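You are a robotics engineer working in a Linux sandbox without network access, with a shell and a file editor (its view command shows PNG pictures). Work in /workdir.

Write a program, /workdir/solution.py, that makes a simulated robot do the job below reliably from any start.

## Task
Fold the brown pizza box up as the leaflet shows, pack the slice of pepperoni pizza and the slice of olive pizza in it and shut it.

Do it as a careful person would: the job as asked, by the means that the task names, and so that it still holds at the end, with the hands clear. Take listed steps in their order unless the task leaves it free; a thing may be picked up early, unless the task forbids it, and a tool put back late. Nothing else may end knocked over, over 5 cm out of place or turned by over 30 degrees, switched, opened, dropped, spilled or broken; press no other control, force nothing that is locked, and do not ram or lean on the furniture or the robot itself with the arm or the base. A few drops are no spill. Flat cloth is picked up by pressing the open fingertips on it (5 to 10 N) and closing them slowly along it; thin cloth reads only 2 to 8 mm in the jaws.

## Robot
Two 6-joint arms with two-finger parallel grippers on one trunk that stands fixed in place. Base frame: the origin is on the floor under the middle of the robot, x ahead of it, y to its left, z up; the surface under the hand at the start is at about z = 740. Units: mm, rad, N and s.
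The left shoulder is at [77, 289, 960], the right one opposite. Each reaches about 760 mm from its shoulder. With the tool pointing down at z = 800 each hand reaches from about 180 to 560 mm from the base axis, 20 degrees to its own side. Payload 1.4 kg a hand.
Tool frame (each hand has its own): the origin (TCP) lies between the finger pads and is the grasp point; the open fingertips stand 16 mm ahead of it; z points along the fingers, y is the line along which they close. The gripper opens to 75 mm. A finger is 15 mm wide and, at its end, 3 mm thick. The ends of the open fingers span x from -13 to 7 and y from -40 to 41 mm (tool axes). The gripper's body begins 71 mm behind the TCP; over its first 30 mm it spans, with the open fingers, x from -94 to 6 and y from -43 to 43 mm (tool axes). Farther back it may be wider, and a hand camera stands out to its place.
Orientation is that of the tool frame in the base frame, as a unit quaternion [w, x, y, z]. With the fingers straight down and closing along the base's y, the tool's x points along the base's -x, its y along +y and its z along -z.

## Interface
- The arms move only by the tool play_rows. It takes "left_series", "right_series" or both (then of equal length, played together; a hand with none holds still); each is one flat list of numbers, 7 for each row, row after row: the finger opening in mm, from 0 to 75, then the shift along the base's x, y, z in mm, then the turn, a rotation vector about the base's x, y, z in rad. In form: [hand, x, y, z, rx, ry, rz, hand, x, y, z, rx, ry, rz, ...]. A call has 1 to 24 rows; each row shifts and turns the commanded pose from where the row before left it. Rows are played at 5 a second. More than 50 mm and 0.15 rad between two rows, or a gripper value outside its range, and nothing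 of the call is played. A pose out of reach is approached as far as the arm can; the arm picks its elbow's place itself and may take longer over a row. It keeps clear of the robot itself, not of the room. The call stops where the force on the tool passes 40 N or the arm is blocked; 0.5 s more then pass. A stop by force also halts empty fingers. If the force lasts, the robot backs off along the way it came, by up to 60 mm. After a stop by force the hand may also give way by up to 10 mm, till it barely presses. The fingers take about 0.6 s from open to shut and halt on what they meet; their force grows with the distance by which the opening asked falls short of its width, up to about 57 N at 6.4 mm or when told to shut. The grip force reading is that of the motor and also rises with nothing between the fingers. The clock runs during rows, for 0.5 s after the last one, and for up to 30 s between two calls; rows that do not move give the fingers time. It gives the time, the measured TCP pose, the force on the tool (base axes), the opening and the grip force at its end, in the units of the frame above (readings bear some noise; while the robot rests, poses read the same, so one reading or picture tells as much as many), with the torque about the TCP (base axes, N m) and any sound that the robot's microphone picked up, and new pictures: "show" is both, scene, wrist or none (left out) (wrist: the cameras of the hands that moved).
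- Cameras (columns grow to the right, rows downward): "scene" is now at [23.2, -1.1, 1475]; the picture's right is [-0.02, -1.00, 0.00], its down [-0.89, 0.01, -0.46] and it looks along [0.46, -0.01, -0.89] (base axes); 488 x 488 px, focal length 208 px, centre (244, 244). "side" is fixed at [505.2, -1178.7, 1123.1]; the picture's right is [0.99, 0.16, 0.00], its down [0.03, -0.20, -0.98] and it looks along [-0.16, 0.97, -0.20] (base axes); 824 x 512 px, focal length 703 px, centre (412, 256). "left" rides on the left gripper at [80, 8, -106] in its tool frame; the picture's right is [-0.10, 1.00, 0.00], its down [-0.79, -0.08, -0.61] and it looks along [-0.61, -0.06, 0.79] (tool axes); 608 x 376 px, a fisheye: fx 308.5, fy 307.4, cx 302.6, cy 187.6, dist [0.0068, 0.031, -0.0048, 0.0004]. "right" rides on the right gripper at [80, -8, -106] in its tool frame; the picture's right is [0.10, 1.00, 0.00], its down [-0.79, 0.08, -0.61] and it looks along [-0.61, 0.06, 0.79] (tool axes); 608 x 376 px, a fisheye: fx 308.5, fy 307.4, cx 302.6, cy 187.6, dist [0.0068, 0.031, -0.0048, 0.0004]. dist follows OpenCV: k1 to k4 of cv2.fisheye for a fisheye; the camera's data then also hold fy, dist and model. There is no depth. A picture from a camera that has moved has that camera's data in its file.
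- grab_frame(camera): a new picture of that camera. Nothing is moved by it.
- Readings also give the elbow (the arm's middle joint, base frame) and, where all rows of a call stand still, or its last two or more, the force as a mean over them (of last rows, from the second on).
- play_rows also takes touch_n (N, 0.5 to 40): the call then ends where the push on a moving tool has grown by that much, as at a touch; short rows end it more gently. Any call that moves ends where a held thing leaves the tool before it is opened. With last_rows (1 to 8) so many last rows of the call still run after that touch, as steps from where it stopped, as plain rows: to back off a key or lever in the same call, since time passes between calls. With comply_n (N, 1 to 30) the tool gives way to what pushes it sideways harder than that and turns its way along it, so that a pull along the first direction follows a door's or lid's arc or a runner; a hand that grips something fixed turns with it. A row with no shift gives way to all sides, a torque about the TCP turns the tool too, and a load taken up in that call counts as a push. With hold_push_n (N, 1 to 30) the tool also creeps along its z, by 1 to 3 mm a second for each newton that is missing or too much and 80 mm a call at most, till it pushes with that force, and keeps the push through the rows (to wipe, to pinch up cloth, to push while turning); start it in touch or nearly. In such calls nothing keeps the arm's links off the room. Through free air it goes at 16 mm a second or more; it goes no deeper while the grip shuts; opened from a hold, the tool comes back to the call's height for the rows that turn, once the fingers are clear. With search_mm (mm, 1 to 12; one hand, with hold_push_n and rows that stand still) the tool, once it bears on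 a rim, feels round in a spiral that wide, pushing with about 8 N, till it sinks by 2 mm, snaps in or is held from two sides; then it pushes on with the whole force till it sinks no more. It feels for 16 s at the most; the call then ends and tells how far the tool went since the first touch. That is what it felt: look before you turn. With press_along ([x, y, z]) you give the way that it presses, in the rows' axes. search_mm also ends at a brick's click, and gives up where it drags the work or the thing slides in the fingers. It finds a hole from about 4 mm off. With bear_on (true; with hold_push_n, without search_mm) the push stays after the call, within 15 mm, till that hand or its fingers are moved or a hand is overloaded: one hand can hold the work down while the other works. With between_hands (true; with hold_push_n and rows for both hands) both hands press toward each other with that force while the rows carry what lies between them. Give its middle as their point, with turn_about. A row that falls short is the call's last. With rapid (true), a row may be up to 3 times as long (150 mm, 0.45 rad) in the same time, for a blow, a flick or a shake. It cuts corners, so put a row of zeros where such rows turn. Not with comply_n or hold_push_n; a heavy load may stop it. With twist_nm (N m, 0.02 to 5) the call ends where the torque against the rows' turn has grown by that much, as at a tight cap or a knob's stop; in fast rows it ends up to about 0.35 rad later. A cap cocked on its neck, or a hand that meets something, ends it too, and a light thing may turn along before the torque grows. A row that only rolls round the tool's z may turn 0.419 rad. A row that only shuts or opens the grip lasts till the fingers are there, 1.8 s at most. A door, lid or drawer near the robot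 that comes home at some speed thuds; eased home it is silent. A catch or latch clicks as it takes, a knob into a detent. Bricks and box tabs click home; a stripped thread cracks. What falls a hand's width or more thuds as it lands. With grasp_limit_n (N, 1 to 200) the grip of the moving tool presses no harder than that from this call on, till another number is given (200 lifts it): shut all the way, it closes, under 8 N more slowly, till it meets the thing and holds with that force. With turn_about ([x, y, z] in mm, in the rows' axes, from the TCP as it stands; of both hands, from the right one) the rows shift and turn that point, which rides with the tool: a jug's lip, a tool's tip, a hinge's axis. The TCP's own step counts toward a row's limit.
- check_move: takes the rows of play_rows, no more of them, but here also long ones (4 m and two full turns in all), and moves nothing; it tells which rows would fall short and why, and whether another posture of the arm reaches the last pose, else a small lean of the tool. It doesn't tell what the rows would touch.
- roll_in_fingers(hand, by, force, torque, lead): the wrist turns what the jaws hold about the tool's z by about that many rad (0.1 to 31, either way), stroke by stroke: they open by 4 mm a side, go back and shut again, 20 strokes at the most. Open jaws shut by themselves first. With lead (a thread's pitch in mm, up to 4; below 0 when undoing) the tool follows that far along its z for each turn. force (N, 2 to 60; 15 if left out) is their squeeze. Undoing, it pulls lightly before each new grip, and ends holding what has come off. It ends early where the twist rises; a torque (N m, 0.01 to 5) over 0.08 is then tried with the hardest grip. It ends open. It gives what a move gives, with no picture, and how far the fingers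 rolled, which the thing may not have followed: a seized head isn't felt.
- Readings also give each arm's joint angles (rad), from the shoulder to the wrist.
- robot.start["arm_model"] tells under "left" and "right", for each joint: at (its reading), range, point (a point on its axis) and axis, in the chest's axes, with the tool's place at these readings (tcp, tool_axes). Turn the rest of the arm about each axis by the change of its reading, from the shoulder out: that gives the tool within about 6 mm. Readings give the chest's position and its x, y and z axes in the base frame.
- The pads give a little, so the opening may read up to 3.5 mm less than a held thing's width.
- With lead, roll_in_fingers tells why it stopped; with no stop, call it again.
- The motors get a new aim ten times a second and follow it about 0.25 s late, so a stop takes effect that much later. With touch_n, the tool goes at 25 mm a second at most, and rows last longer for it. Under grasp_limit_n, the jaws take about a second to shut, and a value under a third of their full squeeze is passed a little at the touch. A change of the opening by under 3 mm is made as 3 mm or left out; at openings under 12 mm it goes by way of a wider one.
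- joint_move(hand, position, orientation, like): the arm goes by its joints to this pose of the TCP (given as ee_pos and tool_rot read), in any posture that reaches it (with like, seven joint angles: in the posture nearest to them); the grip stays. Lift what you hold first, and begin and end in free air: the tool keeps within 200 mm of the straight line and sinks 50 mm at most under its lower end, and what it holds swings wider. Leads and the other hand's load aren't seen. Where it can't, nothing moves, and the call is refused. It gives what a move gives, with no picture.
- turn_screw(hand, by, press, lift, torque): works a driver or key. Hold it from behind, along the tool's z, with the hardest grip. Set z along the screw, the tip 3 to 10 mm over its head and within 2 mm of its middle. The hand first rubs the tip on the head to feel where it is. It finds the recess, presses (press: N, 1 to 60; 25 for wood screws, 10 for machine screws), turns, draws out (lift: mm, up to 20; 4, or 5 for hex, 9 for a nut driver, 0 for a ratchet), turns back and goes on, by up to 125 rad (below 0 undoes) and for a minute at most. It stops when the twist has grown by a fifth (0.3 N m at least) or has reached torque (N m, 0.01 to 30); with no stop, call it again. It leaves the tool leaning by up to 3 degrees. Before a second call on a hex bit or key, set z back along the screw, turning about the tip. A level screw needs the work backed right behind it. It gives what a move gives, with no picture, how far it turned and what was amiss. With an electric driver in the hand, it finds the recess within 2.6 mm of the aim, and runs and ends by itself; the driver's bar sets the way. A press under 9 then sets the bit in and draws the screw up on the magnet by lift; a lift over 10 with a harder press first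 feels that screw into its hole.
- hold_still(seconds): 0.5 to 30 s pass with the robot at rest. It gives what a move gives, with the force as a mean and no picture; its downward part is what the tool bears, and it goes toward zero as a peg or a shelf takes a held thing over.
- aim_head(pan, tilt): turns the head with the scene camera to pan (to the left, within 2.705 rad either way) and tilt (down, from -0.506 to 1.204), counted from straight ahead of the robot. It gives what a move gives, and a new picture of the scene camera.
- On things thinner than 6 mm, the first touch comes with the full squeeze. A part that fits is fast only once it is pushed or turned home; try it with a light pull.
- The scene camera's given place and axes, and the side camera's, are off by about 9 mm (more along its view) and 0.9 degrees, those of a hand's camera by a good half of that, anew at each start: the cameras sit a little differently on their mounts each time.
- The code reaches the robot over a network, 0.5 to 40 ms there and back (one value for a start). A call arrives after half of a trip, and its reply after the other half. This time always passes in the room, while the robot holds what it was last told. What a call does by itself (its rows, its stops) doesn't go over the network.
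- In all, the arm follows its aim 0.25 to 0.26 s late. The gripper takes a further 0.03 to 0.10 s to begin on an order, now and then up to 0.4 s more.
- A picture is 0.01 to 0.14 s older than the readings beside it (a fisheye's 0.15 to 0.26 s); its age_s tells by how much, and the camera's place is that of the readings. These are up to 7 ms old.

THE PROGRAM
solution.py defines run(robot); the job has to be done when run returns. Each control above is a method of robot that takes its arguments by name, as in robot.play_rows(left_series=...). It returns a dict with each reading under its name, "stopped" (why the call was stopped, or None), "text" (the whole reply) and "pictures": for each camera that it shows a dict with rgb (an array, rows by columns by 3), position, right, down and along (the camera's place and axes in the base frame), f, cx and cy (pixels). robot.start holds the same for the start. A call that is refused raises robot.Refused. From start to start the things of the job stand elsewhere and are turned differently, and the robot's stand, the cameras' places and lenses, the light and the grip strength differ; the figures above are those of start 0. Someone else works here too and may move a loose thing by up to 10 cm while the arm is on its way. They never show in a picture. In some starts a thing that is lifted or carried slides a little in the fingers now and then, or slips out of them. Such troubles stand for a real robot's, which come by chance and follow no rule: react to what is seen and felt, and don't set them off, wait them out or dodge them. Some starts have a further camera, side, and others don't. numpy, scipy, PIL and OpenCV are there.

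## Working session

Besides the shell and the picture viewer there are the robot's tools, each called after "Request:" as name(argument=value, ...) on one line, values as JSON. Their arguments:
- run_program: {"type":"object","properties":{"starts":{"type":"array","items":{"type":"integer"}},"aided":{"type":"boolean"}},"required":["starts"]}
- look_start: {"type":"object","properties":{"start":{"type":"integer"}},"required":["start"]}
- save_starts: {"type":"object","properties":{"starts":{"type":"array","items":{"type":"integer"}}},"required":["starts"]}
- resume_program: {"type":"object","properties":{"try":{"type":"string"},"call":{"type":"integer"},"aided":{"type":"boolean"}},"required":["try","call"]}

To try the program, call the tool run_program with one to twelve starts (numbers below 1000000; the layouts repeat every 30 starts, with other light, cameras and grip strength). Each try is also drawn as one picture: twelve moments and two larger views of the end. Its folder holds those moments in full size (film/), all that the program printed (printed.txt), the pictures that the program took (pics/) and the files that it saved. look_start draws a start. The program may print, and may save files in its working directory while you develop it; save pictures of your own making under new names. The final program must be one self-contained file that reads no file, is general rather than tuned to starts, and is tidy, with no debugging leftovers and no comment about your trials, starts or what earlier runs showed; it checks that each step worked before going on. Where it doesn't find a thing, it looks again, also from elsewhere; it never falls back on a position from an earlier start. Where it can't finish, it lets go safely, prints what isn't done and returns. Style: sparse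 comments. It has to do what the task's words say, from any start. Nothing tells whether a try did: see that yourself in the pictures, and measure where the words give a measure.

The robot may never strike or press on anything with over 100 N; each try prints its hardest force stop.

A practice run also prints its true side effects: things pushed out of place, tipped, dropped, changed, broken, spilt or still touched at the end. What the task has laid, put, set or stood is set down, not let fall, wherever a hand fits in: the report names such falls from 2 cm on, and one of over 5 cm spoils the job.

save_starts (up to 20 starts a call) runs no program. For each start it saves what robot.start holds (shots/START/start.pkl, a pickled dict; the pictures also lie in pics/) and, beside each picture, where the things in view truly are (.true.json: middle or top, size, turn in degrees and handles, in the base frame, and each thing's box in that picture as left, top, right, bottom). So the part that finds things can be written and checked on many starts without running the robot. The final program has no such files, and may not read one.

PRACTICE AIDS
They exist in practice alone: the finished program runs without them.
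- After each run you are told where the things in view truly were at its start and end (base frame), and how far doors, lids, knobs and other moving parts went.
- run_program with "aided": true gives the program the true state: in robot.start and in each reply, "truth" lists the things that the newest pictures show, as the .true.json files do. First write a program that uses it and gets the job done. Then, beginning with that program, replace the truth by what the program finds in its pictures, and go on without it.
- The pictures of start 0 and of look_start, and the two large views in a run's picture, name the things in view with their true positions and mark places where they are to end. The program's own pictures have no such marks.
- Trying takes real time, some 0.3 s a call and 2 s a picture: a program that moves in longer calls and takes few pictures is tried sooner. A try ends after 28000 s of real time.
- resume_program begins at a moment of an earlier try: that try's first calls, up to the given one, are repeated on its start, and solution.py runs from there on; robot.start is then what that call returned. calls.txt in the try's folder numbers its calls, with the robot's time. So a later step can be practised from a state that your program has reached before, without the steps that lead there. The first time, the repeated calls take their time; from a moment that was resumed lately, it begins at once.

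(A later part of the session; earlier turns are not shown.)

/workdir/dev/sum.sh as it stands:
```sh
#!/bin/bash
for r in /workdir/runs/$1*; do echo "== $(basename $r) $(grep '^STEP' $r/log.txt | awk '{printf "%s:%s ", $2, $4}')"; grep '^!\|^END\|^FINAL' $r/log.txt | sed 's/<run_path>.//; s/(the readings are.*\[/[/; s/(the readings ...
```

Request:
run_program(starts=[0,16,27,1,3,4,5,6], aided=true)

```text
start 0: the program ran to its end; ended at 3462 s after 1452 calls; force stops 0; side effects: slice of pepperoni pizza was let fall 3 cm into its place; picture: runs/067_start0/film.png
truly, at the start (base frame, mm): brown pizza box middle [296.0, 130.0, 741.0], turned 28.0 degrees; slice of pepperoni pizza middle [340.0, -265.0, 761.0], turned -134.0 degrees; brown pizza box inside top [295.0, 132.0, 743.0], turned 28.0 degrees; slice of olive pizza middle [399.0, -175.0, 761.0], turned 48.0 degrees; wooden serving board middle [370.0, -220.0, 746.0], turned -34.0 degrees; brown pizza box front wall middle [349.0, 27.0, 741.0], turned to -0.0 degrees (shut 90.0, open 0.0); brown pizza box right side middle [394.0, 181.0, 741.0], turned to 0.0 degrees (shut 90.0, open 0.0); brown pizza box left side middle [198.0, 79.0, 741.0], turned to 0.0 degrees (shut 90.0, open 0.0); brown pizza box wall top middle [362.0, 3.0, 741.0], turned to -0.0 degrees (shut 90.0, open 0.0); brown pizza box inner wall middle [375.0, -21.0, 741.0], turned to 0.0 degrees (shut 90.0, open 0.0); brown pizza box back wall middle [242.0, 233.0, 741.0], turned to -0.0 degrees (shut 90.0, open 0.0); brown pizza box right front ear middle [448.0, 77.0, 741.0], turned to -0.0 degrees (shut 90.0, open 0.0); brown pizza box left front ear middle [252.0, -25.0, 741.0], turned to -0.0 degrees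 (shut 90.0, open 0.0); brown pizza box right back ear middle [341.0, 283.0, 741.0], turned to 0.0 degrees (shut 90.0, open 0.0); brown pizza box left back ear middle [145.0, 181.0, 741.0], turned to 0.0 degrees (shut 90.0, open 0.0); brown pizza box lid middle [191.0, 331.0, 741.0], turned to -0.0 degrees (shut 90.0, open 0.0)
truly, at the end (base frame, mm): brown pizza box middle [347.0, 146.0, 741.0], turned -9.0 degrees; slice of pepperoni pizza middle [444.0, 22.0, 757.0], turned 67.0 degrees; brown pizza box inside top [347.0, 148.0, 743.0], turned -9.0 degrees; slice of olive pizza middle [344.0, 115.0, 752.0], turned 53.0 degrees; brown pizza box left lid wing middle [300.0, 376.0, 796.0], turned to 92.5 degrees (shut 90.0, open 0.0); brown pizza box lid flap middle [394.0, 455.0, 817.0], turned to 53.8 degrees (shut 90.0, open 0.0); brown pizza box lid middle [381.0, 365.0, 777.0], turned to -1.7 degrees (shut 90.0, open 0.0); brown pizza box right lid wing middle [461.0, 351.0, 796.0], turned to 90.1 degrees (shut 90.0, open 0.0); brown pizza box left back ear middle [301.0, 243.0, 766.0], turned to 89.7 degrees (shut 90.0, open 0.0); brown pizza box back wall middle [365.0, 260.0, 748.0], turned to 16.5 degrees (shut 90.0, open 0.0); brown pizza box right back ear middle [420.0, 225.0, 766.0], turned to 88.7 degrees (shut 90.0, open 0.0); brown pizza box left side middle [261.0, 160.0, 766.0], turned to 89.2 degrees (shut 90.0, open 0.0); wooden serving board middle [370.0, -220.0, 746.0], turned -34.0 degrees
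truly, parts that move: brown pizza box front wall turns from 90 (shut) to 0 (open) degrees: -0 at the start, -0.1 to 91.4 on the way, 89.4 at the end; brown pizza box right side turns from 90 (shut) to 0 (open) degrees: 0 at the start, 0 to 139.6 on the way, 89.2 at the end; brown pizza box left side turns from 90 (shut) to 0 (open) degrees: 0 at the start, 0 to 134.6 on the way, 89.2 at the end; brown pizza box wall top turns from 90 (shut) to 0 (open) degrees: -0 at the start, -0.2 to 90.1 on the way, 90 at the end; brown pizza box inner wall turns from 90 (shut) to 0 (open) degrees: 0 at the start, 0 to 112.5 on the way, 89.2 at the end; brown pizza box back wall turns from 90 (shut) to 0 (open) degrees: -0 at the start, -0.3 to 59.3 on the way, 16.5 at the end; brown pizza box right front ear turns from 90 (shut) to 0 (open) degrees: -0 at the start, -10.2 to 167 on the way, 89.6 at the end; brown pizza box left front ear turns from 90 (shut) to 0 (open) degrees: -0 at the start, -0.8 to 172 on the way, 89.6 at the end

start 16: the program ran to its end; ended at 1878 s after 802 calls; force stops 0; side effects: none; picture: runs/067_start16/film.png
truly, at the start (base frame, mm): brown pizza box middle [448.0, 253.0, 741.0], turned 43.0 degrees; slice of pepperoni pizza middle [639.0, -82.0, 761.0], turned 34.0 degrees; brown pizza box inside top [447.0, 254.0, 743.0], turned 43.0 degrees; slice of olive pizza middle [563.0, -157.0, 761.0], turned -144.0 degrees; brown pizza box right lid wing middle [366.0, 490.0, 741.0], turned to 0.0 degrees (shut 90.0, open 0.0); brown pizza box lid flap middle [222.0, 496.0, 741.0], turned to 0.0 degrees (shut 90.0, open 0.0); brown pizza box lid middle [294.0, 419.0, 741.0], turned to -0.0 degrees (shut 90.0, open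 0.0); brown pizza box right back ear middle [451.0, 413.0, 741.0], turned to 0.0 degrees (shut 90.0, open 0.0); brown pizza box left lid wing middle [218.0, 353.0, 741.0], turned to 0.0 degrees (shut 90.0, open 0.0); brown pizza box back wall middle [369.0, 338.0, 741.0], turned to -0.0 degrees (shut 90.0, open 0.0); brown pizza box left back ear middle [289.0, 262.0, 741.0], turned to 0.0 degrees (shut 90.0, open 0.0); brown pizza box right side middle [529.0, 328.0, 741.0], turned to -0.0 degrees (shut 90.0, open 0.0); brown pizza box left side middle [367.0, 178.0, 741.0], turned to 0.0 degrees (shut 90.0, open 0.0)
truly, at the end (base frame, mm): brown pizza box middle [433.0, 81.0, 741.0], turned 30.0 degrees; slice of pepperoni pizza middle [604.0, -112.0, 761.0], turned 29.0 degrees; brown pizza box inside top [432.0, 82.0, 743.0], turned 30.0 degrees; slice of olive pizza middle [398.0, 58.0, 752.0], turned 2.0 degrees; brown pizza box lid flap middle [279.0, 343.0, 830.0], turned to 63.8 degrees (shut 90.0, open 0.0); brown pizza box right lid wing middle [394.0, 309.0, 802.0], turned to 90.3 degrees (shut 90.0, open 0.0); brown pizza box lid middle [322.0, 270.0, 783.0], turned to 1.4 degrees (shut 90.0, open 0.0); brown pizza box left lid wing middle [254.0, 226.0, 802.0], turned to 93.3 degrees (shut 90.0, open 0.0); brown pizza box back wall middle [375.0, 179.0, 749.0], turned to 17.2 degrees (shut 90.0, open 0.0); brown pizza box right back ear middle [439.0, 188.0, 766.0], turned to 87.8 degrees (shut 90.0, open 0.0); brown pizza box left back ear middle [336.0, 127.0, 766.0], turned to 88.4 degrees (shut 90.0, open 0.0)
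truly, parts that move: brown pizza box right lid wing turns from 90 (shut) to 0 (open) degrees: 0 at the start, 0 to 172 on the way, 90.3 at the end; brown pizza box lid flap turns from 90 (shut) to 0 (open) degrees: 0 at the start, 0 to 116 on the way, 63.8 at the end; brown pizza box lid turns from 90 (shut) to 0 (open) degrees: -0 at the start, -7.5 to 1.5 on the way, 1.4 at the end; brown pizza box right back ear turns from 90 (shut) to 0 (open) degrees: 0 at the start, -10.9 to 170.4 on the way, 87.8 at the end; brown pizza box left lid wing turns from 90 (shut) to 0 (open) degrees: 0 at the start, 0 to 172 on the way, 93.3 at the end; brown pizza box back wall turns from 90 (shut) to 0 (open) degrees: -0 at the start, -0.6 to 61.5 on the way, 17.2 at the end; brown pizza box left back ear turns from 90 (shut) to 0 (open) degrees: 0 at the start, -5.2 to 171.4 on the way, 88.4 at the end; brown pizza box right side turns from 90 (shut) to 0 (open) degrees: -0 at the start, -0 to 140.3 on the way, 89.8 at the end

start 27: the program ran to its end; ended at 1500 s after 643 calls; force stops 0; side effects: none; picture: runs/067_start27/film.png
truly, at the start (base frame, mm): brown pizza box middle [375.0, 116.0, 741.0], turned 14.0 degrees; slice of pepperoni pizza middle [649.0, -202.0, 761.0], turned 0.0 degrees; brown pizza box inside top [375.0, 118.0, 743.0], turned 14.0 degrees; slice of olive pizza middle [544.0, -220.0, 761.0], turned -178.0 degrees; brown pizza box left side middle [268.0, 90.0, 741.0], turned to 0.0 degrees (shut 90.0, open 0.0); brown pizza box left back ear middle [241.0, 202.0, 741.0], turned to 0.0 degrees (shut 90.0, open 0.0); brown pizza box back wall middle [348.0, 229.0, 741.0], turned to -0.0 degrees (shut 90.0, open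 0.0); brown pizza box left front ear middle [295.0, -24.0, 741.0], turned to -0.0 degrees (shut 90.0, open 0.0); brown pizza box front wall middle [402.0, 4.0, 741.0], turned to -0.0 degrees (shut 90.0, open 0.0); brown pizza box right side middle [483.0, 142.0, 741.0], turned to 0.0 degrees (shut 90.0, open 0.0); brown pizza box left lid wing middle [223.0, 315.0, 741.0], turned to 0.0 degrees (shut 90.0, open 0.0); brown pizza box right back ear middle [455.0, 254.0, 741.0], turned to 0.0 degrees (shut 90.0, open 0.0); brown pizza box lid middle [322.0, 336.0, 741.0], turned to 0.0 degrees (shut 90.0, open 0.0); brown pizza box wall top middle [409.0, -23.0, 741.0], turned to -0.0 degrees (shut 90.0, open 0.0); brown pizza box inner wall middle [415.0, -49.0, 741.0], turned to 0.0 degrees (shut 90.0, open 0.0); brown pizza box right front ear middle [510.0, 28.0, 741.0], turned to -0.0 degrees (shut 90.0, open 0.0)
truly, at the end (base frame, mm): brown pizza box middle [418.0, 92.0, 741.0], turned 0.0 degrees; slice of pepperoni pizza middle [457.0, 106.0, 752.0], turned 2.0 degrees; brown pizza box inside top [418.0, 93.0, 743.0], turned 0.0 degrees; slice of olive pizza middle [414.0, 60.0, 752.0], turned 61.0 degrees; brown pizza box left back ear middle [358.0, 181.0, 766.0], turned to 89.4 degrees (shut 90.0, open 0.0); brown pizza box back wall middle [418.0, 184.0, 766.0], turned to 87.5 degrees (shut 90.0, open 0.0)
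truly, parts that move: brown pizza box left side turns from 90 (shut) to 0 (open) degrees: 0 at the start, 0 to 137.4 on the way, 89.6 at the end; brown pizza box left back ear turns from 90 (shut) to 0 (open) degrees: 0 at the start, -5.5 to 172 on the way, 89.4 at the end; brown pizza box back wall turns from 90 (shut) to 0 (open) degrees: -0 at the start, -0.4 to 90.5 on the way, 87.5 at the end; brown pizza box left front ear turns from 90 (shut) to 0 (open) degrees: -0 at the start, -5.5 to 172 on the way, 89.6 at the end; brown pizza box front wall turns from 90 (shut) to 0 (open) degrees: -0 at the start, -0 to 91 on the way, 89.4 at the end; brown pizza box right side turns from 90 (shut) to 0 (open) degrees: 0 at the start, 0 to 137.5 on the way, 89.6 at the end; brown pizza box left lid wing turns from 90 (shut) to 0 (open) degrees: 0 at the start, 0 to 172 on the way, 92.4 at the end; brown pizza box right back ear turns from 90 (shut) to 0 (open) degrees: 0 at the start, -5.8 to 172 on the way, 89.4 at the end

start 1: the program ran to its end; ended at 1484 s after 669 calls; force stops 0; side effects: none; picture: runs/067_start1/film.png
truly, at the start (base frame, mm): brown pizza box middle [390.0, 182.0, 741.0], turned 36.0 degrees; slice of pepperoni pizza middle [536.0, -94.0, 761.0], turned 62.0 degrees; brown pizza box inside top [389.0, 183.0, 743.0], turned 36.0 degrees; slice of olive pizza middle [505.0, -196.0, 761.0], turned -116.0 degrees; brown pizza box left side middle [300.0, 117.0, 741.0], turned to 0.0 degrees (shut 90.0, open 0.0); brown pizza box left back ear middle [233.0, 211.0, 741.0], turned to 0.0 degrees (shut 90.0, open 0.0); brown pizza box left front ear middle [368.0, 22.0, 741.0], turned to -0.0 degrees (shut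 90.0, open 0.0); brown pizza box back wall middle [322.0, 276.0, 741.0], turned to -0.0 degrees (shut 90.0, open 0.0); brown pizza box front wall middle [457.0, 88.0, 741.0], turned to -0.0 degrees (shut 90.0, open 0.0); brown pizza box wall top middle [473.0, 65.0, 741.0], turned to -0.0 degrees (shut 90.0, open 0.0); brown pizza box inner wall middle [489.0, 43.0, 741.0], turned to -0.0 degrees (shut 90.0, open 0.0); brown pizza box right side middle [480.0, 246.0, 741.0], turned to 0.0 degrees (shut 90.0, open 0.0); brown pizza box left lid wing middle [174.0, 309.0, 741.0], turned to 0.0 degrees (shut 90.0, open 0.0); brown pizza box right back ear middle [412.0, 340.0, 741.0], turned to 0.0 degrees (shut 90.0, open 0.0); brown pizza box right front ear middle [548.0, 151.0, 741.0], turned to -0.0 degrees (shut 90.0, open 0.0); brown pizza box lid middle [258.0, 366.0, 741.0], turned to -0.0 degrees (shut 90.0, open 0.0)
truly, at the end (base frame, mm): brown pizza box middle [374.0, 193.0, 742.0], turned 0.0 degrees; slice of pepperoni pizza middle [536.0, -94.0, 761.0], turned 62.0 degrees; brown pizza box inside top [374.0, 195.0, 743.0], turned 0.0 degrees; slice of olive pizza middle [505.0, -196.0, 761.0], turned -116.0 degrees; brown pizza box left lid wing middle [274.0, 422.0, 742.0], turned to 0.2 degrees (shut 90.0, open 0.0); brown pizza box lid flap middle [374.0, 525.0, 742.0], turned to 0.0 degrees (shut 90.0, open 0.0); brown pizza box lid middle [374.0, 419.0, 742.0], turned to -0.0 degrees (shut 90.0, open 0.0); brown pizza box left back ear middle [306.0, 284.0, 772.0], turned to 84.1 degrees (shut 90.0, open 0.0); brown pizza box back wall middle [374.0, 309.0, 742.0], turned to 0.0 degrees (shut 90.0, open 0.0); brown pizza box right lid wing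 middle [475.0, 422.0, 742.0], turned to 0.2 degrees (shut 90.0, open 0.0); brown pizza box right back ear middle [439.0, 281.0, 771.0], turned to 89.1 degrees (shut 90.0, open 0.0); brown pizza box left side middle [281.0, 193.0, 765.0], turned to 72.9 degrees (shut 90.0, open 0.0); brown pizza box right side middle [466.0, 193.0, 765.0], turned to 78.0 degrees (shut 90.0, open 0.0); brown pizza box left front ear middle [309.0, 104.0, 773.0], turned to 88.3 degrees (shut 90.0, open 0.0)
truly, parts that move: brown pizza box left side turns from 90 (shut) to 0 (open) degrees: 0 at the start, 0 to 136.3 on the way, 72.9 at the end; brown pizza box left back ear turns from 90 (shut) to 0 (open) degrees: 0 at the start, -3.2 to 172 on the way, 84.1 at the end; brown pizza box left front ear turns from 90 (shut) to 0 (open) degrees: -0 at the start, -3.2 to 170.7 on the way, 88.3 at the end; brown pizza box back wall turns from 90 (shut) to 0 (open) degrees: -0 at the start, -0.7 to 0.3 on the way, 0 at the end; brown pizza box front wall turns from 90 (shut) to 0 (open) degrees: -0 at the start, -0.4 to 91.3 on the way, 12.7 at the end; brown pizza box wall top turns from 90 (shut) to 0 (open) degrees: -0 at the start, -0.2 to 86.1 on the way, 33.6 at the end; brown pizza box inner wall turns from 90 (shut) to 0 (open) degrees: -0 at the start, -0 to 111.7 on the way, 63.1 at the end; brown pizza box right side turns from 90 (shut) to 0 (open) degrees: 0 at the start, 0 to 140 on the way, 78 at the end

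start 3: the program ran to its end; ended at 2197 s after 908 calls; force stops 1, the hardest at 40 N; side effects: none; picture: runs/067_start3/film.png
truly, at the start (base frame, mm): brown pizza box middle [422.0, 230.0, 741.0], turned -5.0 degrees; slice of pepperoni pizza middle [421.0, -167.0, 761.0], turned -48.0 degrees; brown pizza box inside top [422.0, 232.0, 743.0], turned -5.0 degrees; slice of olive pizza middle [337.0, -101.0, 761.0], turned 134.0 degrees; brown pizza box left side middle [312.0, 241.0, 741.0], turned to 0.0 degrees (shut 90.0, open 0.0); wooden serving board middle [379.0, -134.0, 746.0], turned 52.0 degrees; brown pizza box left front ear middle [301.0, 124.0, 741.0], turned to -0.0 degrees (shut 90.0, open 0.0); brown pizza box inner wall middle [406.0, 61.0, 741.0], turned to 0.0 degrees (shut 90.0, open 0.0); brown pizza box left back ear middle [323.0, 355.0, 741.0], turned to 0.0 degrees (shut 90.0, open 0.0); brown pizza box front wall middle [411.0, 115.0, 741.0], turned to -0.0 degrees (shut 90.0, open 0.0); brown pizza box wall top middle [409.0, 88.0, 741.0], turned to -0.0 degrees (shut 90.0, open 0.0); brown pizza box back wall middle [433.0, 346.0, 741.0], turned to -0.0 degrees (shut 90.0, open 0.0); brown pizza box right side middle [532.0, 220.0, 741.0], turned to 0.0 degrees (shut 90.0, open 0.0); brown pizza box right front ear middle [521.0, 103.0, 741.0], turned to -0.0 degrees (shut 90.0, open 0.0); brown pizza box right back ear middle [543.0, 335.0, 741.0], turned to 0.0 degrees (shut 90.0, open 0.0); brown pizza box left lid wing middle [343.0, 468.0, 741.0], turned to 0.0 degrees (shut 90.0, open 0.0)
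truly, at the end (base frame, mm): brown pizza box middle [427.0, 220.0, 741.0], turned 13.0 degrees; slice of pepperoni pizza middle [441.0, 178.0, 752.0], turned -45.0 degrees; brown pizza box inside top [426.0, 222.0, 743.0], turned 13.0 degrees; slice of olive pizza middle [408.0, 244.0, 752.0], turned 103.0 degrees; brown pizza box left back ear middle [349.0, 293.0, 766.0], turned to 89.5 degrees (shut 90.0, open 0.0); brown pizza box back wall middle [406.0, 310.0, 766.0], turned to 87.5 degrees (shut 90.0, open 0.0); brown pizza box right back ear middle [465.0, 319.0, 766.0], turned to 89.5 degrees (shut 90.0, open 0.0); brown pizza box left lid wing middle [346.0, 206.0, 767.0], turned to 91.5 degrees (shut 90.0, open 0.0); brown pizza box left side middle [342.0, 200.0, 766.0], turned to 89.6 degrees (shut 90.0, open 0.0); brown pizza box lid middle [425.0, 227.0, 786.0], turned to 94.7 degrees (shut 90.0, open 0.0); brown pizza box right lid wing middle [506.0, 243.0, 767.0], turned to 90.2 degrees (shut 90.0, open 0.0); brown pizza box right side middle [511.0, 239.0, 766.0], turned to 89.6 degrees (shut 90.0, open 0.0); wooden serving board middle [379.0, -134.0, 746.0], turned 52.0 degrees; brown pizza box left front ear middle [391.0, 121.0, 766.0], turned to 89.6 degrees (shut 90.0, open 0.0)
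truly, parts that move: brown pizza box left side turns from 90 (shut) to 0 (open) degrees: 0 at the start, 0 to 131.9 on the way, 89.6 at the end; brown pizza box left front ear turns from 90 (shut) to 0 (open) degrees: -0 at the start, -0 to 172 on the way, 89.6 at the end; brown pizza box inner wall turns from 90 (shut) to 0 (open) degrees: 0 at the start, 0 to 108.2 on the way, 89 at the end; brown pizza box left back ear turns from 90 (shut) to 0 (open) degrees: 0 at the start, 0 to 172 on the way, 89.5 at the end; brown pizza box front wall turns from 90 (shut) to 0 (open) degrees: -0 at the start, -0.1 to 91.2 on the way, 89.4 at the end; brown pizza box wall top turns from 90 (shut) to 0 (open) degrees: -0 at the start, -0.3 to 98.2 on the way, 90.1 at the end; brown pizza box back wall turns from 90 (shut) to 0 (open) degrees: -0 at the start, -0.6 to 90.5 on the way, 87.5 at the end; brown pizza box right side turns from 90 (shut) to 0 (open) degrees: 0 at the start, 0 to 138 on the way, 89.6 at the end

start 4: the program ran to its end; ended at 1806 s after 797 calls; force stops 0; side effects: none; picture: runs/067_start4/film.png
truly, at the start (base frame, mm): brown pizza box middle [374.0, 93.0, 741.0], turned -25.0 degrees; slice of pepperoni pizza middle [311.0, -330.0, 761.0], turned -107.0 degrees; brown pizza box inside top [375.0, 95.0, 743.0], turned -25.0 degrees; slice of olive pizza middle [323.0, -224.0, 761.0], turned 75.0 degrees; brown pizza box front wall middle [324.0, -11.0, 741.0], turned to -0.0 degrees (shut 90.0, open 0.0); brown pizza box left side middle [274.0, 141.0, 741.0], turned to 0.0 degrees (shut 90.0, open 0.0); brown pizza box left front ear middle [224.0, 35.0, 741.0], turned to -0.0 degrees (shut 90.0, open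 0.0); brown pizza box wall top middle [312.0, -36.0, 741.0], turned to -0.0 degrees (shut 90.0, open 0.0); brown pizza box inner wall middle [301.0, -60.0, 741.0], turned to 0.0 degrees (shut 90.0, open 0.0); wooden serving board middle [317.0, -277.0, 746.0], turned -7.0 degrees; brown pizza box right side middle [474.0, 46.0, 741.0], turned to 0.0 degrees (shut 90.0, open 0.0); brown pizza box back wall middle [424.0, 198.0, 741.0], turned to -0.0 degrees (shut 90.0, open 0.0); brown pizza box right front ear middle [423.0, -60.0, 741.0], turned to -0.0 degrees (shut 90.0, open 0.0); brown pizza box left back ear middle [324.0, 245.0, 741.0], turned to 0.0 degrees (shut 90.0, open 0.0); brown pizza box right back ear middle [523.0, 150.0, 741.0], turned to 0.0 degrees (shut 90.0, open 0.0); brown pizza box lid middle [471.0, 298.0, 741.0], turned to 0.0 degrees (shut 90.0, open 0.0)
truly, at the end (base frame, mm): brown pizza box middle [374.0, 65.0, 741.0], turned 10.0 degrees; slice of pepperoni pizza middle [414.0, 71.0, 752.0], turned 40.0 degrees; brown pizza box inside top [374.0, 67.0, 743.0], turned 10.0 degrees; slice of olive pizza middle [342.0, 50.0, 752.0], turned -139.0 degrees; wooden serving board middle [317.0, -277.0, 746.0], turned -7.0 degrees; brown pizza box left back ear middle [300.0, 142.0, 766.0], turned to 89.4 degrees (shut 90.0, open 0.0); brown pizza box back wall middle [358.0, 156.0, 766.0], turned to 87.5 degrees (shut 90.0, open 0.0); brown pizza box right back ear middle [418.0, 162.0, 766.0], turned to 89.4 degrees (shut 90.0, open 0.0)
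truly, parts that move: brown pizza box front wall turns from 90 (shut) to 0 (open) degrees: -0 at the start, -0 to 90.7 on the way, 89.4 at the end; brown pizza box left side turns from 90 (shut) to 0 (open) degrees: 0 at the start, 0 to 129.3 on the way, 89.6 at the end; brown pizza box left front ear turns from 90 (shut) to 0 (open) degrees: -0 at the start, -0 to 168.2 on the way, 89.6 at the end; brown pizza box wall top turns from 90 (shut) to 0 (open) degrees: -0 at the start, -0.2 to 97.7 on the way, 90.1 at the end; brown pizza box inner wall turns from 90 (shut) to 0 (open) degrees: 0 at the start, 0 to 109.8 on the way, 89 at the end; brown pizza box right side turns from 90 (shut) to 0 (open) degrees: 0 at the start, 0 to 137 on the way, 89.6 at the end; brown pizza box back wall turns from 90 (shut) to 0 (open) degrees: -0 at the start, -0.2 to 90.5 on the way, 87.5 at the end; brown pizza box right front ear turns from 90 (shut) to 0 (open) degrees: -0 at the start, -4.6 to 170.2 on the way, 89.6 at the end

start 5: the program ran to its end; ended at 1632 s after 735 calls; force stops 0; side effects: pizza olive broken; picture: runs/067_start5/film.png
truly, at the start (base frame, mm): brown pizza box middle [442.0, 63.0, 741.0], turned -17.0 degrees; slice of pepperoni pizza middle [369.0, -365.0, 761.0], turned -105.0 degrees; brown pizza box inside top [443.0, 64.0, 743.0], turned -17.0 degrees; slice of olive pizza middle [377.0, -258.0, 761.0], turned 77.0 degrees; brown pizza box left lid wing middle [413.0, 312.0, 741.0], turned to 0.0 degrees (shut 90.0, open 0.0); wooden serving board middle [373.0, -312.0, 746.0], turned -5.0 degrees; brown pizza box left back ear middle [371.0, 205.0, 741.0], turned to 0.0 degrees (shut 90.0, open 0.0);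 brown pizza box inner wall middle [393.0, -100.0, 741.0], turned to 0.0 degrees (shut 90.0, open 0.0); brown pizza box wall top middle [400.0, -74.0, 741.0], turned to -0.0 degrees (shut 90.0, open 0.0); brown pizza box lid flap middle [540.0, 380.0, 741.0], turned to 0.0 degrees (shut 90.0, open 0.0); brown pizza box lid middle [509.0, 279.0, 741.0], turned to 0.0 degrees (shut 90.0, open 0.0); brown pizza box front wall middle [409.0, -48.0, 741.0], turned to -0.0 degrees (shut 90.0, open 0.0); brown pizza box left front ear middle [302.0, -17.0, 741.0], turned to -0.0 degrees (shut 90.0, open 0.0); brown pizza box back wall middle [476.0, 173.0, 741.0], turned to -0.0 degrees (shut 90.0, open 0.0); brown pizza box right front ear middle [514.0, -82.0, 741.0], turned to -0.0 degrees (shut 90.0, open 0.0); brown pizza box left side middle [337.0, 95.0, 741.0], turned to 0.0 degrees (shut 90.0, open 0.0)
truly, at the end (base frame, mm): brown pizza box middle [383.0, 149.0, 741.0], turned -5.0 degrees; slice of pepperoni pizza middle [341.0, 168.0, 752.0], turned -37.0 degrees; brown pizza box inside top [383.0, 150.0, 743.0], turned -5.0 degrees; slice of olive pizza middle [382.0, 108.0, 750.0], turned 54.0 degrees; wooden serving board middle [374.0, -312.0, 746.0], turned -5.0 degrees; brown pizza box left back ear middle [331.0, 242.0, 766.0], turned to 89.4 degrees (shut 90.0, open 0.0); brown pizza box back wall middle [391.0, 241.0, 766.0], turned to 87.5 degrees (shut 90.0, open 0.0); brown pizza box right back ear middle [450.0, 232.0, 766.0], turned to 89.4 degrees (shut 90.0, open 0.0); brown pizza box left lid wing middle [303.0, 160.0, 767.0], turned to 92.4 degrees (shut 90.0, open 0.0); brown pizza box left side middle [297.0, 156.0, 766.0], turned to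 89.6 degrees (shut 90.0, open 0.0); brown pizza box lid middle [384.0, 156.0, 786.0], turned to 94.7 degrees (shut 90.0, open 0.0)
truly, parts that move: brown pizza box left lid wing turns from 90 (shut) to 0 (open) degrees: 0 at the start, 0 to 172 on the way, 92.4 at the end; brown pizza box left back ear turns from 90 (shut) to 0 (open) degrees: 0 at the start, -1.4 to 172 on the way, 89.4 at the end; brown pizza box inner wall turns from 90 (shut) to 0 (open) degrees: 0 at the start, 0 to 109.7 on the way, 88.9 at the end; brown pizza box wall top turns from 90 (shut) to 0 (open) degrees: -0 at the start, -0.3 to 97.3 on the way, 90.3 at the end; brown pizza box lid flap turns from 90 (shut) to 0 (open) degrees: 0 at the start, 0 to 108.6 on the way, 85 at the end; brown pizza box lid turns from 90 (shut) to 0 (open) degrees: 0 at the start, -7.5 to 94.7 on the way, 94.7 at the end; brown pizza box front wall turns from 90 (shut) to 0 (open) degrees: -0 at the start, -0.1 to 91.1 on the way, 89.4 at the end; brown pizza box left front ear turns from 90 (shut) to 0 (open) degrees: -0 at the start, -1.3 to 171 on the way, 89.6 at the end

start 6: the program ran to its end; ended at 1868 s after 831 calls; force stops 0; side effects: none; picture: runs/067_start6/film.png
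truly, at the start (base frame, mm): brown pizza box middle [370.0, 222.0, 741.0], turned 8.0 degrees; slice of pepperoni pizza middle [453.0, -179.0, 761.0], turned -95.0 degrees; brown pizza box inside top [370.0, 224.0, 743.0], turned 8.0 degrees; slice of olive pizza middle [442.0, -73.0, 761.0], turned 87.0 degrees; brown pizza box left side middle [260.0, 208.0, 741.0], turned to 0.0 degrees (shut 90.0, open 0.0); brown pizza box back wall middle [355.0, 337.0, 741.0], turned to -0.0 degrees (shut 90.0, open 0.0); brown pizza box left back ear middle [245.0, 322.0, 741.0], turned to 0.0 degrees (shut 90.0, open 0.0); brown pizza box front wall middle [385.0, 108.0, 741.0], turned to -0.0 degrees (shut 90.0, open 0.0); brown pizza box left front ear middle [276.0, 91.0, 741.0], turned to -0.0 degrees (shut 90.0, open 0.0); brown pizza box right side middle [480.0, 237.0, 741.0], turned to 0.0 degrees (shut 90.0, open 0.0); brown pizza box wall top middle [389.0, 81.0, 741.0], turned to -0.0 degrees (shut 90.0, open 0.0); brown pizza box right back ear middle [464.0, 351.0, 741.0], turned to 0.0 degrees (shut 90.0, open 0.0); brown pizza box inner wall middle [392.0, 54.0, 741.0], turned to 0.0 degrees (shut 90.0, open 0.0); brown pizza box right front ear middle [495.0, 121.0, 741.0], turned to -0.0 degrees (shut 90.0, open 0.0); brown pizza box lid middle [340.0, 447.0, 741.0], turned to 0.0 degrees (shut 90.0, open 0.0); brown pizza box left lid wing middle [240.0, 437.0, 741.0], turned to 0.0 degrees (shut 90.0, open 0.0)
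truly, at the end (base frame, mm): brown pizza box middle [435.0, 169.0, 741.0], turned 0.0 degrees; slice of pepperoni pizza middle [430.0, 135.0, 752.0], turned -61.0 degrees; brown pizza box inside top [435.0, 171.0, 743.0], turned 0.0 degrees; slice of olive pizza middle [411.0, 201.0, 752.0], turned 122.0 degrees; brown pizza box left back ear middle [375.0, 258.0, 766.0], turned to 89.5 degrees (shut 90.0, open 0.0); brown pizza box back wall middle [435.0, 262.0, 766.0], turned to 87.5 degrees (shut 90.0, open 0.0); brown pizza box left lid wing middle [354.0, 174.0, 767.0], turned to 92.0 degrees (shut 90.0, open 0.0); brown pizza box left side middle [348.0, 169.0, 766.0], turned to 89.6 degrees (shut 90.0, open 0.0); brown pizza box right back ear middle [494.0, 258.0, 766.0], turned to 89.4 degrees (shut 90.0, open 0.0); brown pizza box lid middle [435.0, 176.0, 786.0], turned to 94.7 degrees (shut 90.0, open 0.0)
truly, parts that move: brown pizza box left side turns from 90 (shut) to 0 (open) degrees: 0 at the start, 0 to 138.5 on the way, 89.6 at the end; brown pizza box back wall turns from 90 (shut) to 0 (open) degrees: -0 at the start, -0.8 to 90.5 on the way, 87.5 at the end; brown pizza box left back ear turns from 90 (shut) to 0 (open) degrees: 0 at the start, -5.4 to 172 on the way, 89.5 at the end; brown pizza box front wall turns from 90 (shut) to 0 (open) degrees: -0 at the start, -0 to 91.1 on the way, 89.4 at the end; brown pizza box left front ear turns from 90 (shut) to 0 (open) degrees: -0 at the start, -5.4 to 171.7 on the way, 89.6 at the end; brown pizza box right side turns from 90 (shut) to 0 (open) degrees: 0 at the start, 0 to 137.5 on the way, 89.6 at the end; brown pizza box wall top turns from 90 (shut) to 0 (open) degrees: -0 at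 the start, -0.2 to 98.3 on the way, 89.3 at the end; brown pizza box right back ear turns from 90 (shut) to 0 (open) degrees: 0 at the start, -5.5 to 172 on the way, 89.4 at the end
```

```bash
cd /workdir; dev/sum.sh 067 150 18
```

```text
== 067_start0 0:0 1:48 2:246 3:265 4:299 5:333 6:353 7:388 8:481 9:493 10:497 11:548 12:592 13:615 14:639 
! 456 row 24 (right hand): the held thing left the tool
! 459 row 12 (right hand): the held thing left the tool
! 462 row 12 (right hand): the held thing left the tool
! 465 row 20 (right hand): the held thing left the tool
! 466 stopped (right hand): the held thing left the tool
! 491 heard click, click
! 685 row 10 (right hand): the held thing left the tool
! 687 FAILED row 10 (right hand): the held thing lef pack:2198 serve:2219 visit:1140 play:1077
! 757 FAILED a slice isn't in sight pack:2179 find_slices:2176
! 820 FAILED a slice isn't in sight pack:2179 find_slices:2176
! 883 FAILED a slice isn't in sight pack:2179 find_slices:2176
! 946 FAILED a slice isn't in sight pack:2179 find_slices:2176
! 1009 FAILED a slice isn't in sight pack:2179 find_slices:2176
! 1072 FAILED a slice isn't in sight pack:2179 find_slices:2176
! 1135 FAILED a slice isn't in sight pack:2179 find_slices:2176
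! 1198 FAILED a slice isn't in sight pack:2179 find_slices:2176
END 1450 Failed('pack the slices') ['achieve:2352']
FINAL s+=91 fe+=90 be+=89 s-=89 fe-=91 be-=90 front=91 top=90 inner=89 w+=90 w-=92 flap=54 back=16 lid=-2
== 067_start1 0:0 1:51 2:156 3:172 4:204 5:222 6:240 7:270 
! 330 row 9 (right hand): the held thing left the tool
! 333 row 19 (right hand): the held thing left the tool
! 337 row 7 (right hand): the held thing left the tool
! 340 row 12 (right hand): the held thing left the tool
! 578 row 10 (right hand): the held thing left the tool
END 666 Failed('roll the front wall over') ['achieve:2352']
FINAL s+=78 fe+=90 be+=89 s-=73 fe-=88 be-=84 front=13 top=34 inner=63 back=0 lid=-0 flap=0 w+=0 w-=0
== 067_start16 0:0 1:51 2:165 3:184 4:216 5:263 6:280 7:310 8:401 9:413 10:417 11:469 12:527 13:560 14:587 
! 411 heard click, click
END 799 Failed('pack the slices') ['achieve:2352']
FINAL s+=90 fe+=90 be+=88 s-=88 fe-=90 be-=88 front=90 top=89 inner=90 w+=90 w-=93 flap=64 back=17 lid=1
== 067_start27 0:0 1:49 2:162 3:164 4:198 5:233 6:252 7:287 8:387 9:399 10:403 11:440 12:472 13:495 14:523 15:599 
! 50 MOVED leaflet [673.  179.7   0.3] [666.4 167.7   0.2]
! 368 row 8 (right hand): the held thing left the tool
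! 371 row 16 (right hand): the held thing left the tool
! 397 heard click, click
END done 642 1500.1
FINAL s+=90 fe+=90 be+=91 s-=89 fe-=90 be-=89 front=90 top=90 inner=89 w+=90 w-=93 flap=85 back=88 lid=95
== 067_start3 0:0 1:47 2:186 3:201 4:231 5:261 6:278 7:316 8:412 9:424 10:428 11:632 12:681 13:738 14:787 15:855 
! 131 row 13 (left hand): F at 40 N 
! 133 FAILED row 13 (left hand): the force on the to raise_side:2372 crease:1933 stroke:1969 play:1077
! 395 row 4 (right hand): the held thing left the tool
! 422 heard click, click
END done 907 2197.3
FINAL s-=90 s+=90 fe+=91 be+=90 fe-=90 be-=90 front=90 top=90 inner=89 w+=90 w-=92 flap=86 back=88 lid=95
== 067_start4 0:0 1:52 2:167 3:184 4:221 5:255 6:274 7:350 8:522 9:534 10:538 11:594 12:631 13:654 14:680 15:754 
! 389 FAILED the front wall stayed down roll_front:2058
! 434 FAILED the front wall stayed down roll_front:2058
! 503 row 24 (right hand): the held thing left the tool
! 506 row 20 (right hand): the held thing left the tool
! 532 heard click, click
END done 796 1805.7
FINAL s-=88 s+=90 fe+=90 be+=89 fe-=90 be-=89 front=90 top=90 inner=89 w+=90 w-=94 flap=85 back=88 lid=94
== 067_start5 0:0 1:47 2:207 3:225 4:244 5:262 6:299 7:331 8:414 9:426 10:430 11:481 12:533 13:563 14:588 15:685 
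! 395 row 24 (right hand): the held thing left the tool
! 398 row 16 (right hand): the held thing left the tool
! 424 heard click, click
! 605 FAILED the fingers missed the slice pack:2198 serve:2215
END done 734 1632.4
FINAL s-=90 s+=90 fe+=90 be+=89 fe-=90 be-=89 front=89 top=90 inner=89 w+=90 w-=92 flap=85 back=88 lid=95
== 067_start6 0:0 1:49 2:169 3:187 4:220 5:256 6:275 7:311 8:424 9:436 10:440 11:532 12:590 13:619 14:647 15:783 
! 395 row 4 (right hand): the held thing left the tool
! 398 row 12 (right hand): the held thing left the tool
! 401 row 12 (right hand): the held thing left the tool
! 405 row 7 (right hand): the held thing left the tool
! 408 row 16 (right hand): the held thing left the tool
! 434 heard click, click
! 664 row 7 (right hand): the held thing left the tool
! 666 FAILED row 7 (right hand): the held thing left pack:2198 serve:2218 play:1077
! 728 row 7 (right hand): the held thing left the tool
! 730 FAILED row 7 (right hand): the held thing left pack:2198 serve:2218 play:1077
! 764 right hand out of reach, approached as far as the arm can row 1 (row 1: the arm can't take that pose from this posture; short by 0.0 mm and 0.07
! 766 FAILED an arm fell short pack:2198 serve:2223 lay:2237 play:1077
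END done 830 1868.4
FINAL s+=90 fe+=91 be+=89 s-=90 fe-=90 be-=90 front=90 top=89 inner=90 w+=90 w-=92 flap=85 back=88 lid=95
```

```bash
cd /workdir && awk '/^STEP 14/{f=1} f' runs/067_start0/log.txt | head -70 | sed 's/^ *//; s/\. / /g; s/\.\]/]/g; s/\[ /[/g' | cut -c1-150
```

```text
STEP 14 call 639 1788s cpu125 pack the slices
640 find_slices:2173 r[77 -394 162] lag[-3.9 0.1 -1.6] w75.1 g0.1 F[2 0 -0] |  350 153 741 -8.0 0
641 find_slices:2173 r[73 -393 161] lag[-0.2 -0.4 -1.3] w75.1 g0.1 F[1 0 0] |  350 153 741 -8.0 0
642 spot_slices:2154 r[73 -393 161] lag[-0.2 -0.4 -1.3] w75.1 g0.1 F[1 1 0] |  350 153 741 -8.0 0
S643 pepperoni [350.6 -256.7 -132.8] 0.87 [-2.1  2  -0.4]
S643 pepperoni [350.5 -256.8 -132.4] 0.87 [-2.1  1.8  0.1]
S643 olive [406.5 -164.2   48.7] 0.78 [-2.7  2.9 -0.9]
S643 olive [406.5 -164.2   49 ] 0.77 [-2.7  2.9 -0.6]
plan [351.4 157.7  -6.7] r:Servergri[0  0 -4],ber[-6 -36   1],cos-8.0 1s
645 serve:2203 r[80 -312 83] lag[0.9 1.2 -0.3] w70.0 g0.0 F[0 1 0] |  350 153 741 -8.0 0
646 spot_slices:2154 r[81 -310 83] lag[0.2 0 -0.4] w70.0 g0.1 F[-0 -0 1] |  350 153 741 -8.0 0
S647 olive [407.3 -166.1   48.1] 0.86 [-1.9  1  -1.5]
S647 olive [407.6 -166.4   48.4] 0.86 [-1.6  0.7 -1.1]
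648 serve:2210 r[82 -311 42] lag[2.4 1.6 0.3] w70.0 g0.1 F[0 1 1] |  350 153 741 -8.0 0
649 serve:2210 r[86 -310 42] lag[-0.5 -0.4 0.5] w70.0 g0.0 F[-1 -2 1] |  350 153 741 -8.0 0
650 serve:2212 r[86 -310 15] lag[-0.7 1.2 -0.3] w64.1 g0.1 F[1 -0 1] |  350 153 741 -8.0 0
651 serve:2212 r[85 -309 14] lag[0.2 0.5 1 ] w64.1 g0.1 F[0 0 1] |  350 153 741 -8.0 0
652 serve:2212 r[85 -309 13] lag[0.6 0.7 1.4] w64.1 g0.1 F[-1 -1 1] |  350 153 741 -8.0 0
653 serve:2212 r[85 -309 14] lag[1.4 0.6 0.3] w64.1 g0.1 F[-1 0 0] |  350 153 741 -8.0 0
654 clench:1124 r[84 -308 15] lag[2.1 -1 -0.1] w38.9 g11.2 F[-1 -0 1] |  350 153 741 -8.0 0
655 clench:1124 r[85 -307 15] lag[1.3 -1.3 -0.4] w38.0 g8.6 F[-1 -1 1] |  350 153 741 -8.0 0
656 serve:2218 r[85 -308 89] lag[-0.3 -0.7 -1.7] w38.0 g8.1 F[1 0 -1] |  350 153 741 -8.0 0
657 serve:2219 r[-20 -30 88] lag[4.7 -0.6 1.2] w38.0 g8.3 F[-2 -2 -1] |  350 153 741 -8.0 0
658 serve:2220 r[-20 -32 87] lag[4.5 1.5 2.1] w38.0 g8.2 F[-2 -3 -1] |  350 153 741 -8.0 0
L659 r ok0.67 e[3.1  1.2 -0.3] 
660 lay:2231 r[-19 -34 61] lag[3 3.4 4 ] w38.0 g8.6 F[-0 -0 0] |  350 153 741 -8.0 0
661 lay:2231 r[-16 -30 62] lag[0.2 0.1 2.4] w38.0 g8.5 F[-2 -1 -1] |  350 153 741 -8.0 0
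662 lay:2231 r[-15 -32 63] lag[-0.5 1.6 -0.4] w38.0 g8.7 F[1 1 -2] |  350 153 741 -8.0 0
663 lay:2234 r[-16 -30 8] lag[0.4 -0.5 -2.8] w38.0 g7.6 F[-1 -0 2] |  350 153 741 -8.0 0
664 lay:2234 r[-15 -28 6] lag[-0.8 -2.5 -0.8] w38.0 g8.1 F[-2 -3 2] |  350 153 741 -8.0 0
665 lay:2234 r[-13 -29 6] lag[-2.6 -1.8 -2.1] w38.0 g7.8 F[1 3 0] |  350 153 741 -8.0 0
666 lay:2234 r[-14 -30 7] lag[-2.3 -1.4 -3.3] w38.0 g7.4 F[1 3 -0] |  350 152 741 -8.0 0
667 lay:2237 r[-14 -30 7] lag[-2.3 -1.4 -3.3] w49.9 g0.0 F[1 2 -0] |  347 147 741 -9.0 0
668 serve:2225 r[-16 -36 88] lag[0.3 5.7 -0.9] w49.9 g0.0 F[-0 1 -1] |  347 146 741 -9.0 0
L669 r ok0.59 e[0.1 3.7 0.3] 
670 spot_slices:2154 r[-10 -31 90] lag[0.2 5.6 -1.4] w49.9 g0.0 F[-0 -0 -1] |  347 146 741 -9.0 0
S671 pepperoni [347.5 122   56.7] 0.51 [ -5.2  380.6 -170.9]
S671 pepperoni [347.4 122   56.6] 0.51 [ -5.3  380.7 -171 ]
S671 olive [348.3 122.2  53.6] 0.82 [1.9  1.9 -0.9]
S671 olive [348.3 122.3  53.7] 0.82 [1.9  2  -0.8]
plan [349.3 154.9  -6.9] r:Servergri[180  40  -4],ber[42 12  1],cos1.0 1s
673 serve:2203 r[25 -395 67] lag[7.4 1.7 3.7] w69.8 g0.0 F[-0 2 -1] |  347 146 741 -9.0 0
674 spot_slices:2154 r[28 -394 68] lag[3.7 0.6 2.7] w69.8 g0.1 F[1 1 -1] |  347 146 741 -9.0 0
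S675 pepperoni [363.7 -268.2 -132.9] 0.82 [11  -9.5 -0.4]
S675 pepperoni [363.9 -268.3 -133 ] 0.82 [11.2 -9.6 -0.6]
676 serve:2210 r[74 -427 44] lag[0.7 1.6 0.7] w69.8 g0.0 F[-1 0 0] |  347 146 741 -9.0 0
677 serve:2212 r[72 -428 19] lag[3 2.3 -1.4] w63.7 g0.1 F[-1 1 3] |  347 146 741 -9.0 0
678 serve:2212 r[77 -426 18] lag[-1.9 -0.8 -1.2] w63.7 g0.0 F[-3 -1 7] |  347 146 741 -9.0 0
679 serve:2212 r[78 -426 19] lag[-2.2 0.8 -1.2] w63.7 g0.1 F[-2 -1 7] |  347 146 741 -9.0 0
680 serve:2212 r[78 -426 18] lag[-1.8 1.3 -0.7] w63.7 g0.1 F[-2 -1 6] |  347 146 741 -9.0 0
681 clench:1124 r[79 -425 19] lag[-3.5 0.2 -1 ] w54.7 g3.2 F[-1 -1 4] |  347 146 741 -9.0 0
682 clench:1124 r[79 -425 19] lag[-3.5 0.2 -1 ] w54.7 g2.7 F[-1 -0 3] |  347 146 741 -9.0 0
683 serve:2218 r[69 -429 87] lag[5.5 3.2 2.9] w51.3 g5.4 F[-0 1 -1] |  347 146 741 -9.0 0
684 serve:2219 r[103 -163 80] lag[-64.2 183.5 11.8] w49.7 g4.8 F[-2 -2 -1] |  347 146 741 -9.0 0
! 685 stopped in row 10 (right hand): the held thing left the tool; the commanded pose is now the measured one
685 serve:2219 r[75 -60 79] lag[-35.5 80.5 12.5] w41.9 g0.0 F[-1 -2 -0] |  347 146 741 -9.0 0
! 687 FAILED stopped in row 10 (right hand): the held thing lef pack:2198 serve:2219 visit:1140 play:1077
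688 let_go:2331 r[69 -423 86] lag[4.6 -1.6 3.2] w0.0 g0.0 F[1 1 -0] |  347 146 741 -9.0 0
689 lay:2231 r[67 -427 61] lag[7.2 1.9 6.5] w0.0 g0.1 F[0 -1 0] |  347 146 741 -9.0 0
690 lay:2231 r[75 -426 67] lag[0.2 0.5 0.2] w0.0 g0.0 F[0 0 -2] |  347 146 741 -9.0 0
691 lay:2234 r[75 -426 17] lag[-0.6 0.5 -0 ] w0.0 g0.1 F[-0 0 0] |  347 146 741 -9.0 0
692 lay:2237 r[76 -425 17] lag[-1.5 0 0.1] w12.1 g0.1 F[0 0 1] |  347 146 741 -9.0 0
693 let_go:2336 r[76 -426 91] lag[-1 0.6 -0.4] w12.1 g0.1 F[0 -0 -1] |  347 146 741 -9.0 0
694 park:1146 r[-24 -648 228] lag[2 -1.1 1.3] w12.1 g0.0 F[-1 -1 -0] |  347 146 741 -9.0 0
695 inspect:1786 l[-8 14 129] lag[-1.4 2 1.1] w74.9 g0.0 F[-1 -0 1] |  347 146 741 -9.0 0
696 inspect:1786 l[-7 14 129] lag[-2.6 2.6 1.2] w74.9 g0.0 F[0 0 1] |  347 146 741 -9.0 0
L697 l ok0.44 e[0.2 3.5 0.3] 
698 park:1146 l[-156 319 231] lag[0.4 -3.4 -2.6] w74.9 g0.0 F[-0 0 -1] |  347 146 741 -9.0 0
699 find_slices:2173 r[62 -386 162] lag[-2.4 -4.9 -0.9] w74.7 g0.1 F[-1 1 -1] |  347 146 741 -9.0 0
700 find_slices:2173 r[62 -385 160] lag[-2 -5.4 0.3] w74.7 g0.1 F[-1 -1 -0] |  347 146 741 -9.0 0
```

```bash
cd /workdir && awk '/^STEP 14/{f=1} f' runs/067_start5/log.txt | head -48 | sed 's/^ *//; s/\. / /g; s/\.\]/]/g; s/\[ /[/g' | cut -c1-150; cat runs/067_start5/printed.txt | head
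```

```text
STEP 14 call 588 1397s cpu110 pack the slices
589 find_slices:2173 r[8 -425 160] lag[-0.5 -0.4 -0.4] w74.7 g0.0 F[2 0 -0] |  389 143 741 -5.0 0
590 find_slices:2173 r[7 -426 160] lag[0.7 0.5 -0.3] w74.7 g0.0 F[2 0 -0] |  389 143 741 -5.0 0
591 spot_slices:2154 r[7 -426 160] lag[0.7 0.5 -0.3] w74.7 g0.1 F[1 -0 0] |  389 143 741 -5.0 0
S592 pepperoni [374.6 -372  -106.4] 0.89 [-0.4 -5.8 -0.9]
S592 pepperoni [374.3 -372.2 -106.1] 0.89 [-0.6 -6  -0.6]
S592 olive [381.2 -261.8   76.5] 0.87 [-2.6 -2.6 -0 ]
S592 olive [381.2 -261.8   76.5] 0.87 [-2.7 -2.5 -0.1]
plan [396.3 144.9  -4.9] r:Servergri[0 20  4],ber[-36  -6   4],cos-5.0 1s
594 serve:2203 r[-9 -401 79] lag[3.4 -0.5 0.2] w69.6 g0.1 F[1 1 -1] |  389 143 741 -5.0 0
595 spot_slices:2154 r[-8 -401 79] lag[1.8 0.3 0.4] w69.6 g0.0 F[1 0 0] |  389 143 741 -5.0 0
S596 olive [388.7 -262.8   74.9] 0.78 [4.9 -3.5 -1.6]
S596 olive [388.5 -262.5   76 ] 0.78 [4.7 -3.2 -0.6]
597 serve:2210 r[15 -405 43] lag[4.3 -0 1.1] w69.6 g0.0 F[-1 0 0] |  389 143 741 -5.0 0
598 serve:2210 r[25 -403 45] lag[-5.5 -2 -0.9] w69.6 g0.0 F[-1 -0 -0] |  389 143 741 -5.0 0
599 serve:2210 r[18 -406 41] lag[1.4 0.6 1.9] w69.6 g0.0 F[2 0 -1] |  389 143 741 -5.0 0
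600 serve:2210 r[18 -406 42] lag[1.7 0.7 0.5] w69.6 g0.0 F[1 1 -1] |  389 143 741 -5.0 0
601 serve:2212 r[20 -407 27] lag[-0.4 2.1 -10.6] w63.6 g0.1 F[-2 1 10] |  389 143 741 -5.0 0
602 serve:2212 r[19 -407 24] lag[0.4 1.5 -8 ] w63.6 g0.0 F[-3 1 16] |  389 143 741 -5.0 0
603 serve:2212 r[19 -407 24] lag[0.3 1.8 -7.8] w63.6 g0.1 F[-3 2 15] |  389 143 741 -5.0 0
604 serve:2212 r[20 -407 24] lag[-0.7 1.6 -7.9] w63.6 g0.0 F[-3 1 14] |  389 143 741 -5.0 0
605 clench:1124 r[24 -420 25] lag[-4.6 14.9 -9.1] w1.2 g3.9 F[-3 -1 15] |  389 143 741 -5.0 0
! 605 FAILED the fingers missed the slice pack:2198 serve:2215
606 let_go:2336 r[13 -404 91] lag[-3.3 1.9 -2.1] w0.0 g45.6 F[1 -0 -0] |  389 143 741 -5.0 0
607 park:1146 r[-103 -643 232] lag[0.5 -1.1 0.9] w0.0 g44.9 F[-1 0 -0] |  389 143 741 -5.0 0
608 inspect:1786 l[-9 16 129] lag[-0.1 1.3 2.6] w75.0 g0.1 F[-1 -0 0] |  389 143 741 -5.0 0
609 inspect:1786 l[-8 16 128] lag[-1.2 1.6 2.9] w75.0 g0.1 F[-1 1 -0] |  389 143 741 -5.0 0
L610 l ok0.59 e[-0.7  2.6  0.4] 
611 park:1146 l[-181 329 229] lag[1.4 0.1 -0.5] w75.0 g0.1 F[0 2 1] |  389 143 741 -5.0 0
612 find_slices:2173 r[-1 -476 154] lag[4.1 -3.9 7.7] w74.7 g0.0 F[0 -1 0] |  389 143 741 -5.0 0
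613 find_slices:2173 r[0 -476 153] lag[2.7 -3.9 8.3] w74.7 g0.1 F[0 0 1] |  389 143 741 -5.0 0
614 spot_slices:2154 r[0 -476 153] lag[2.7 -3.9 8.3] w74.7 g0.1 F[0 -0 1] |  389 143 741 -5.0 0
S615 olive [371.4 -303.7   73.8] 0.85 [-3  -1.5 -1.7]
S615 olive [371.5 -303.6   74.1] 0.85 [-2.9 -1.5 -1.4]
plan [397.2 143.4  -4.9] r:Servergri[0 10 -4],ber[-6 -36   1],cos-6.0 1s
617 serve:2203 r[-11 -446 79] lag[3.4 -0.1 1.6] w69.6 g0.1 F[1 1 -0] |  389 143 741 -5.0 0
618 spot_slices:2154 r[-10 -445 79] lag[2.8 -0.7 1.6] w69.6 g0.1 F[1 0 -0] |  389 143 741 -5.0 0
S619 olive [374  -302.8   74.4] 0.82 [-0.5 -0.6 -1.2]
S619 olive [374.1 -303    74.6] 0.82 [-0.4 -0.8 -0.9]
620 serve:2210 r[-3 -445 38] lag[9.1 -1.2 5.6] w69.6 g0.1 F[-1 -1 1] |  389 143 741 -5.0 0
621 serve:2210 r[8 -445 43] lag[-2.7 -0.6 -1.1] w69.6 g0.1 F[-1 0 -1] |  389 143 741 -5.0 0
622 serve:2210 r[5 -446 43] lag[0.7 0.5 -0.6] w69.6 g0.1 F[-0 -0 -0] |  389 143 741 -5.0 0
623 serve:2212 r[-1 -446 16] lag[7.2 0.6 -0.6] w63.6 g0.1 F[-0 0 5] |  389 143 741 -5.0 0
624 serve:2212 r[-1 -445 16] lag[6.6 0.4 -0.3] w63.6 g0.0 F[-2 0 5] |  389 143 741 -5.0 0
625 serve:2212 r[-1 -445 16] lag[6.7 -0.3 -0.4] w63.6 g0.1 F[-3 0 5] |  389 143 741 -5.0 0
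626 serve:2212 r[-1 -445 16] lag[6.7 -0.3 -0.4] w63.6 g0.0 F[-3 0 6] |  389 143 741 -5.0 0
627 clench:1124 r[-0 -448 15] lag[5.9 2.8 0.4] w45.6 g2.7 F[-2 -1 5] |  389 143 741 -5.0 0
628 clench:1124 r[-0 -448 15] lag[5.9 2.8 0.4] w45.9 g2.7 F[-2 -1 4] |  389 143 741 -5.0 0
```

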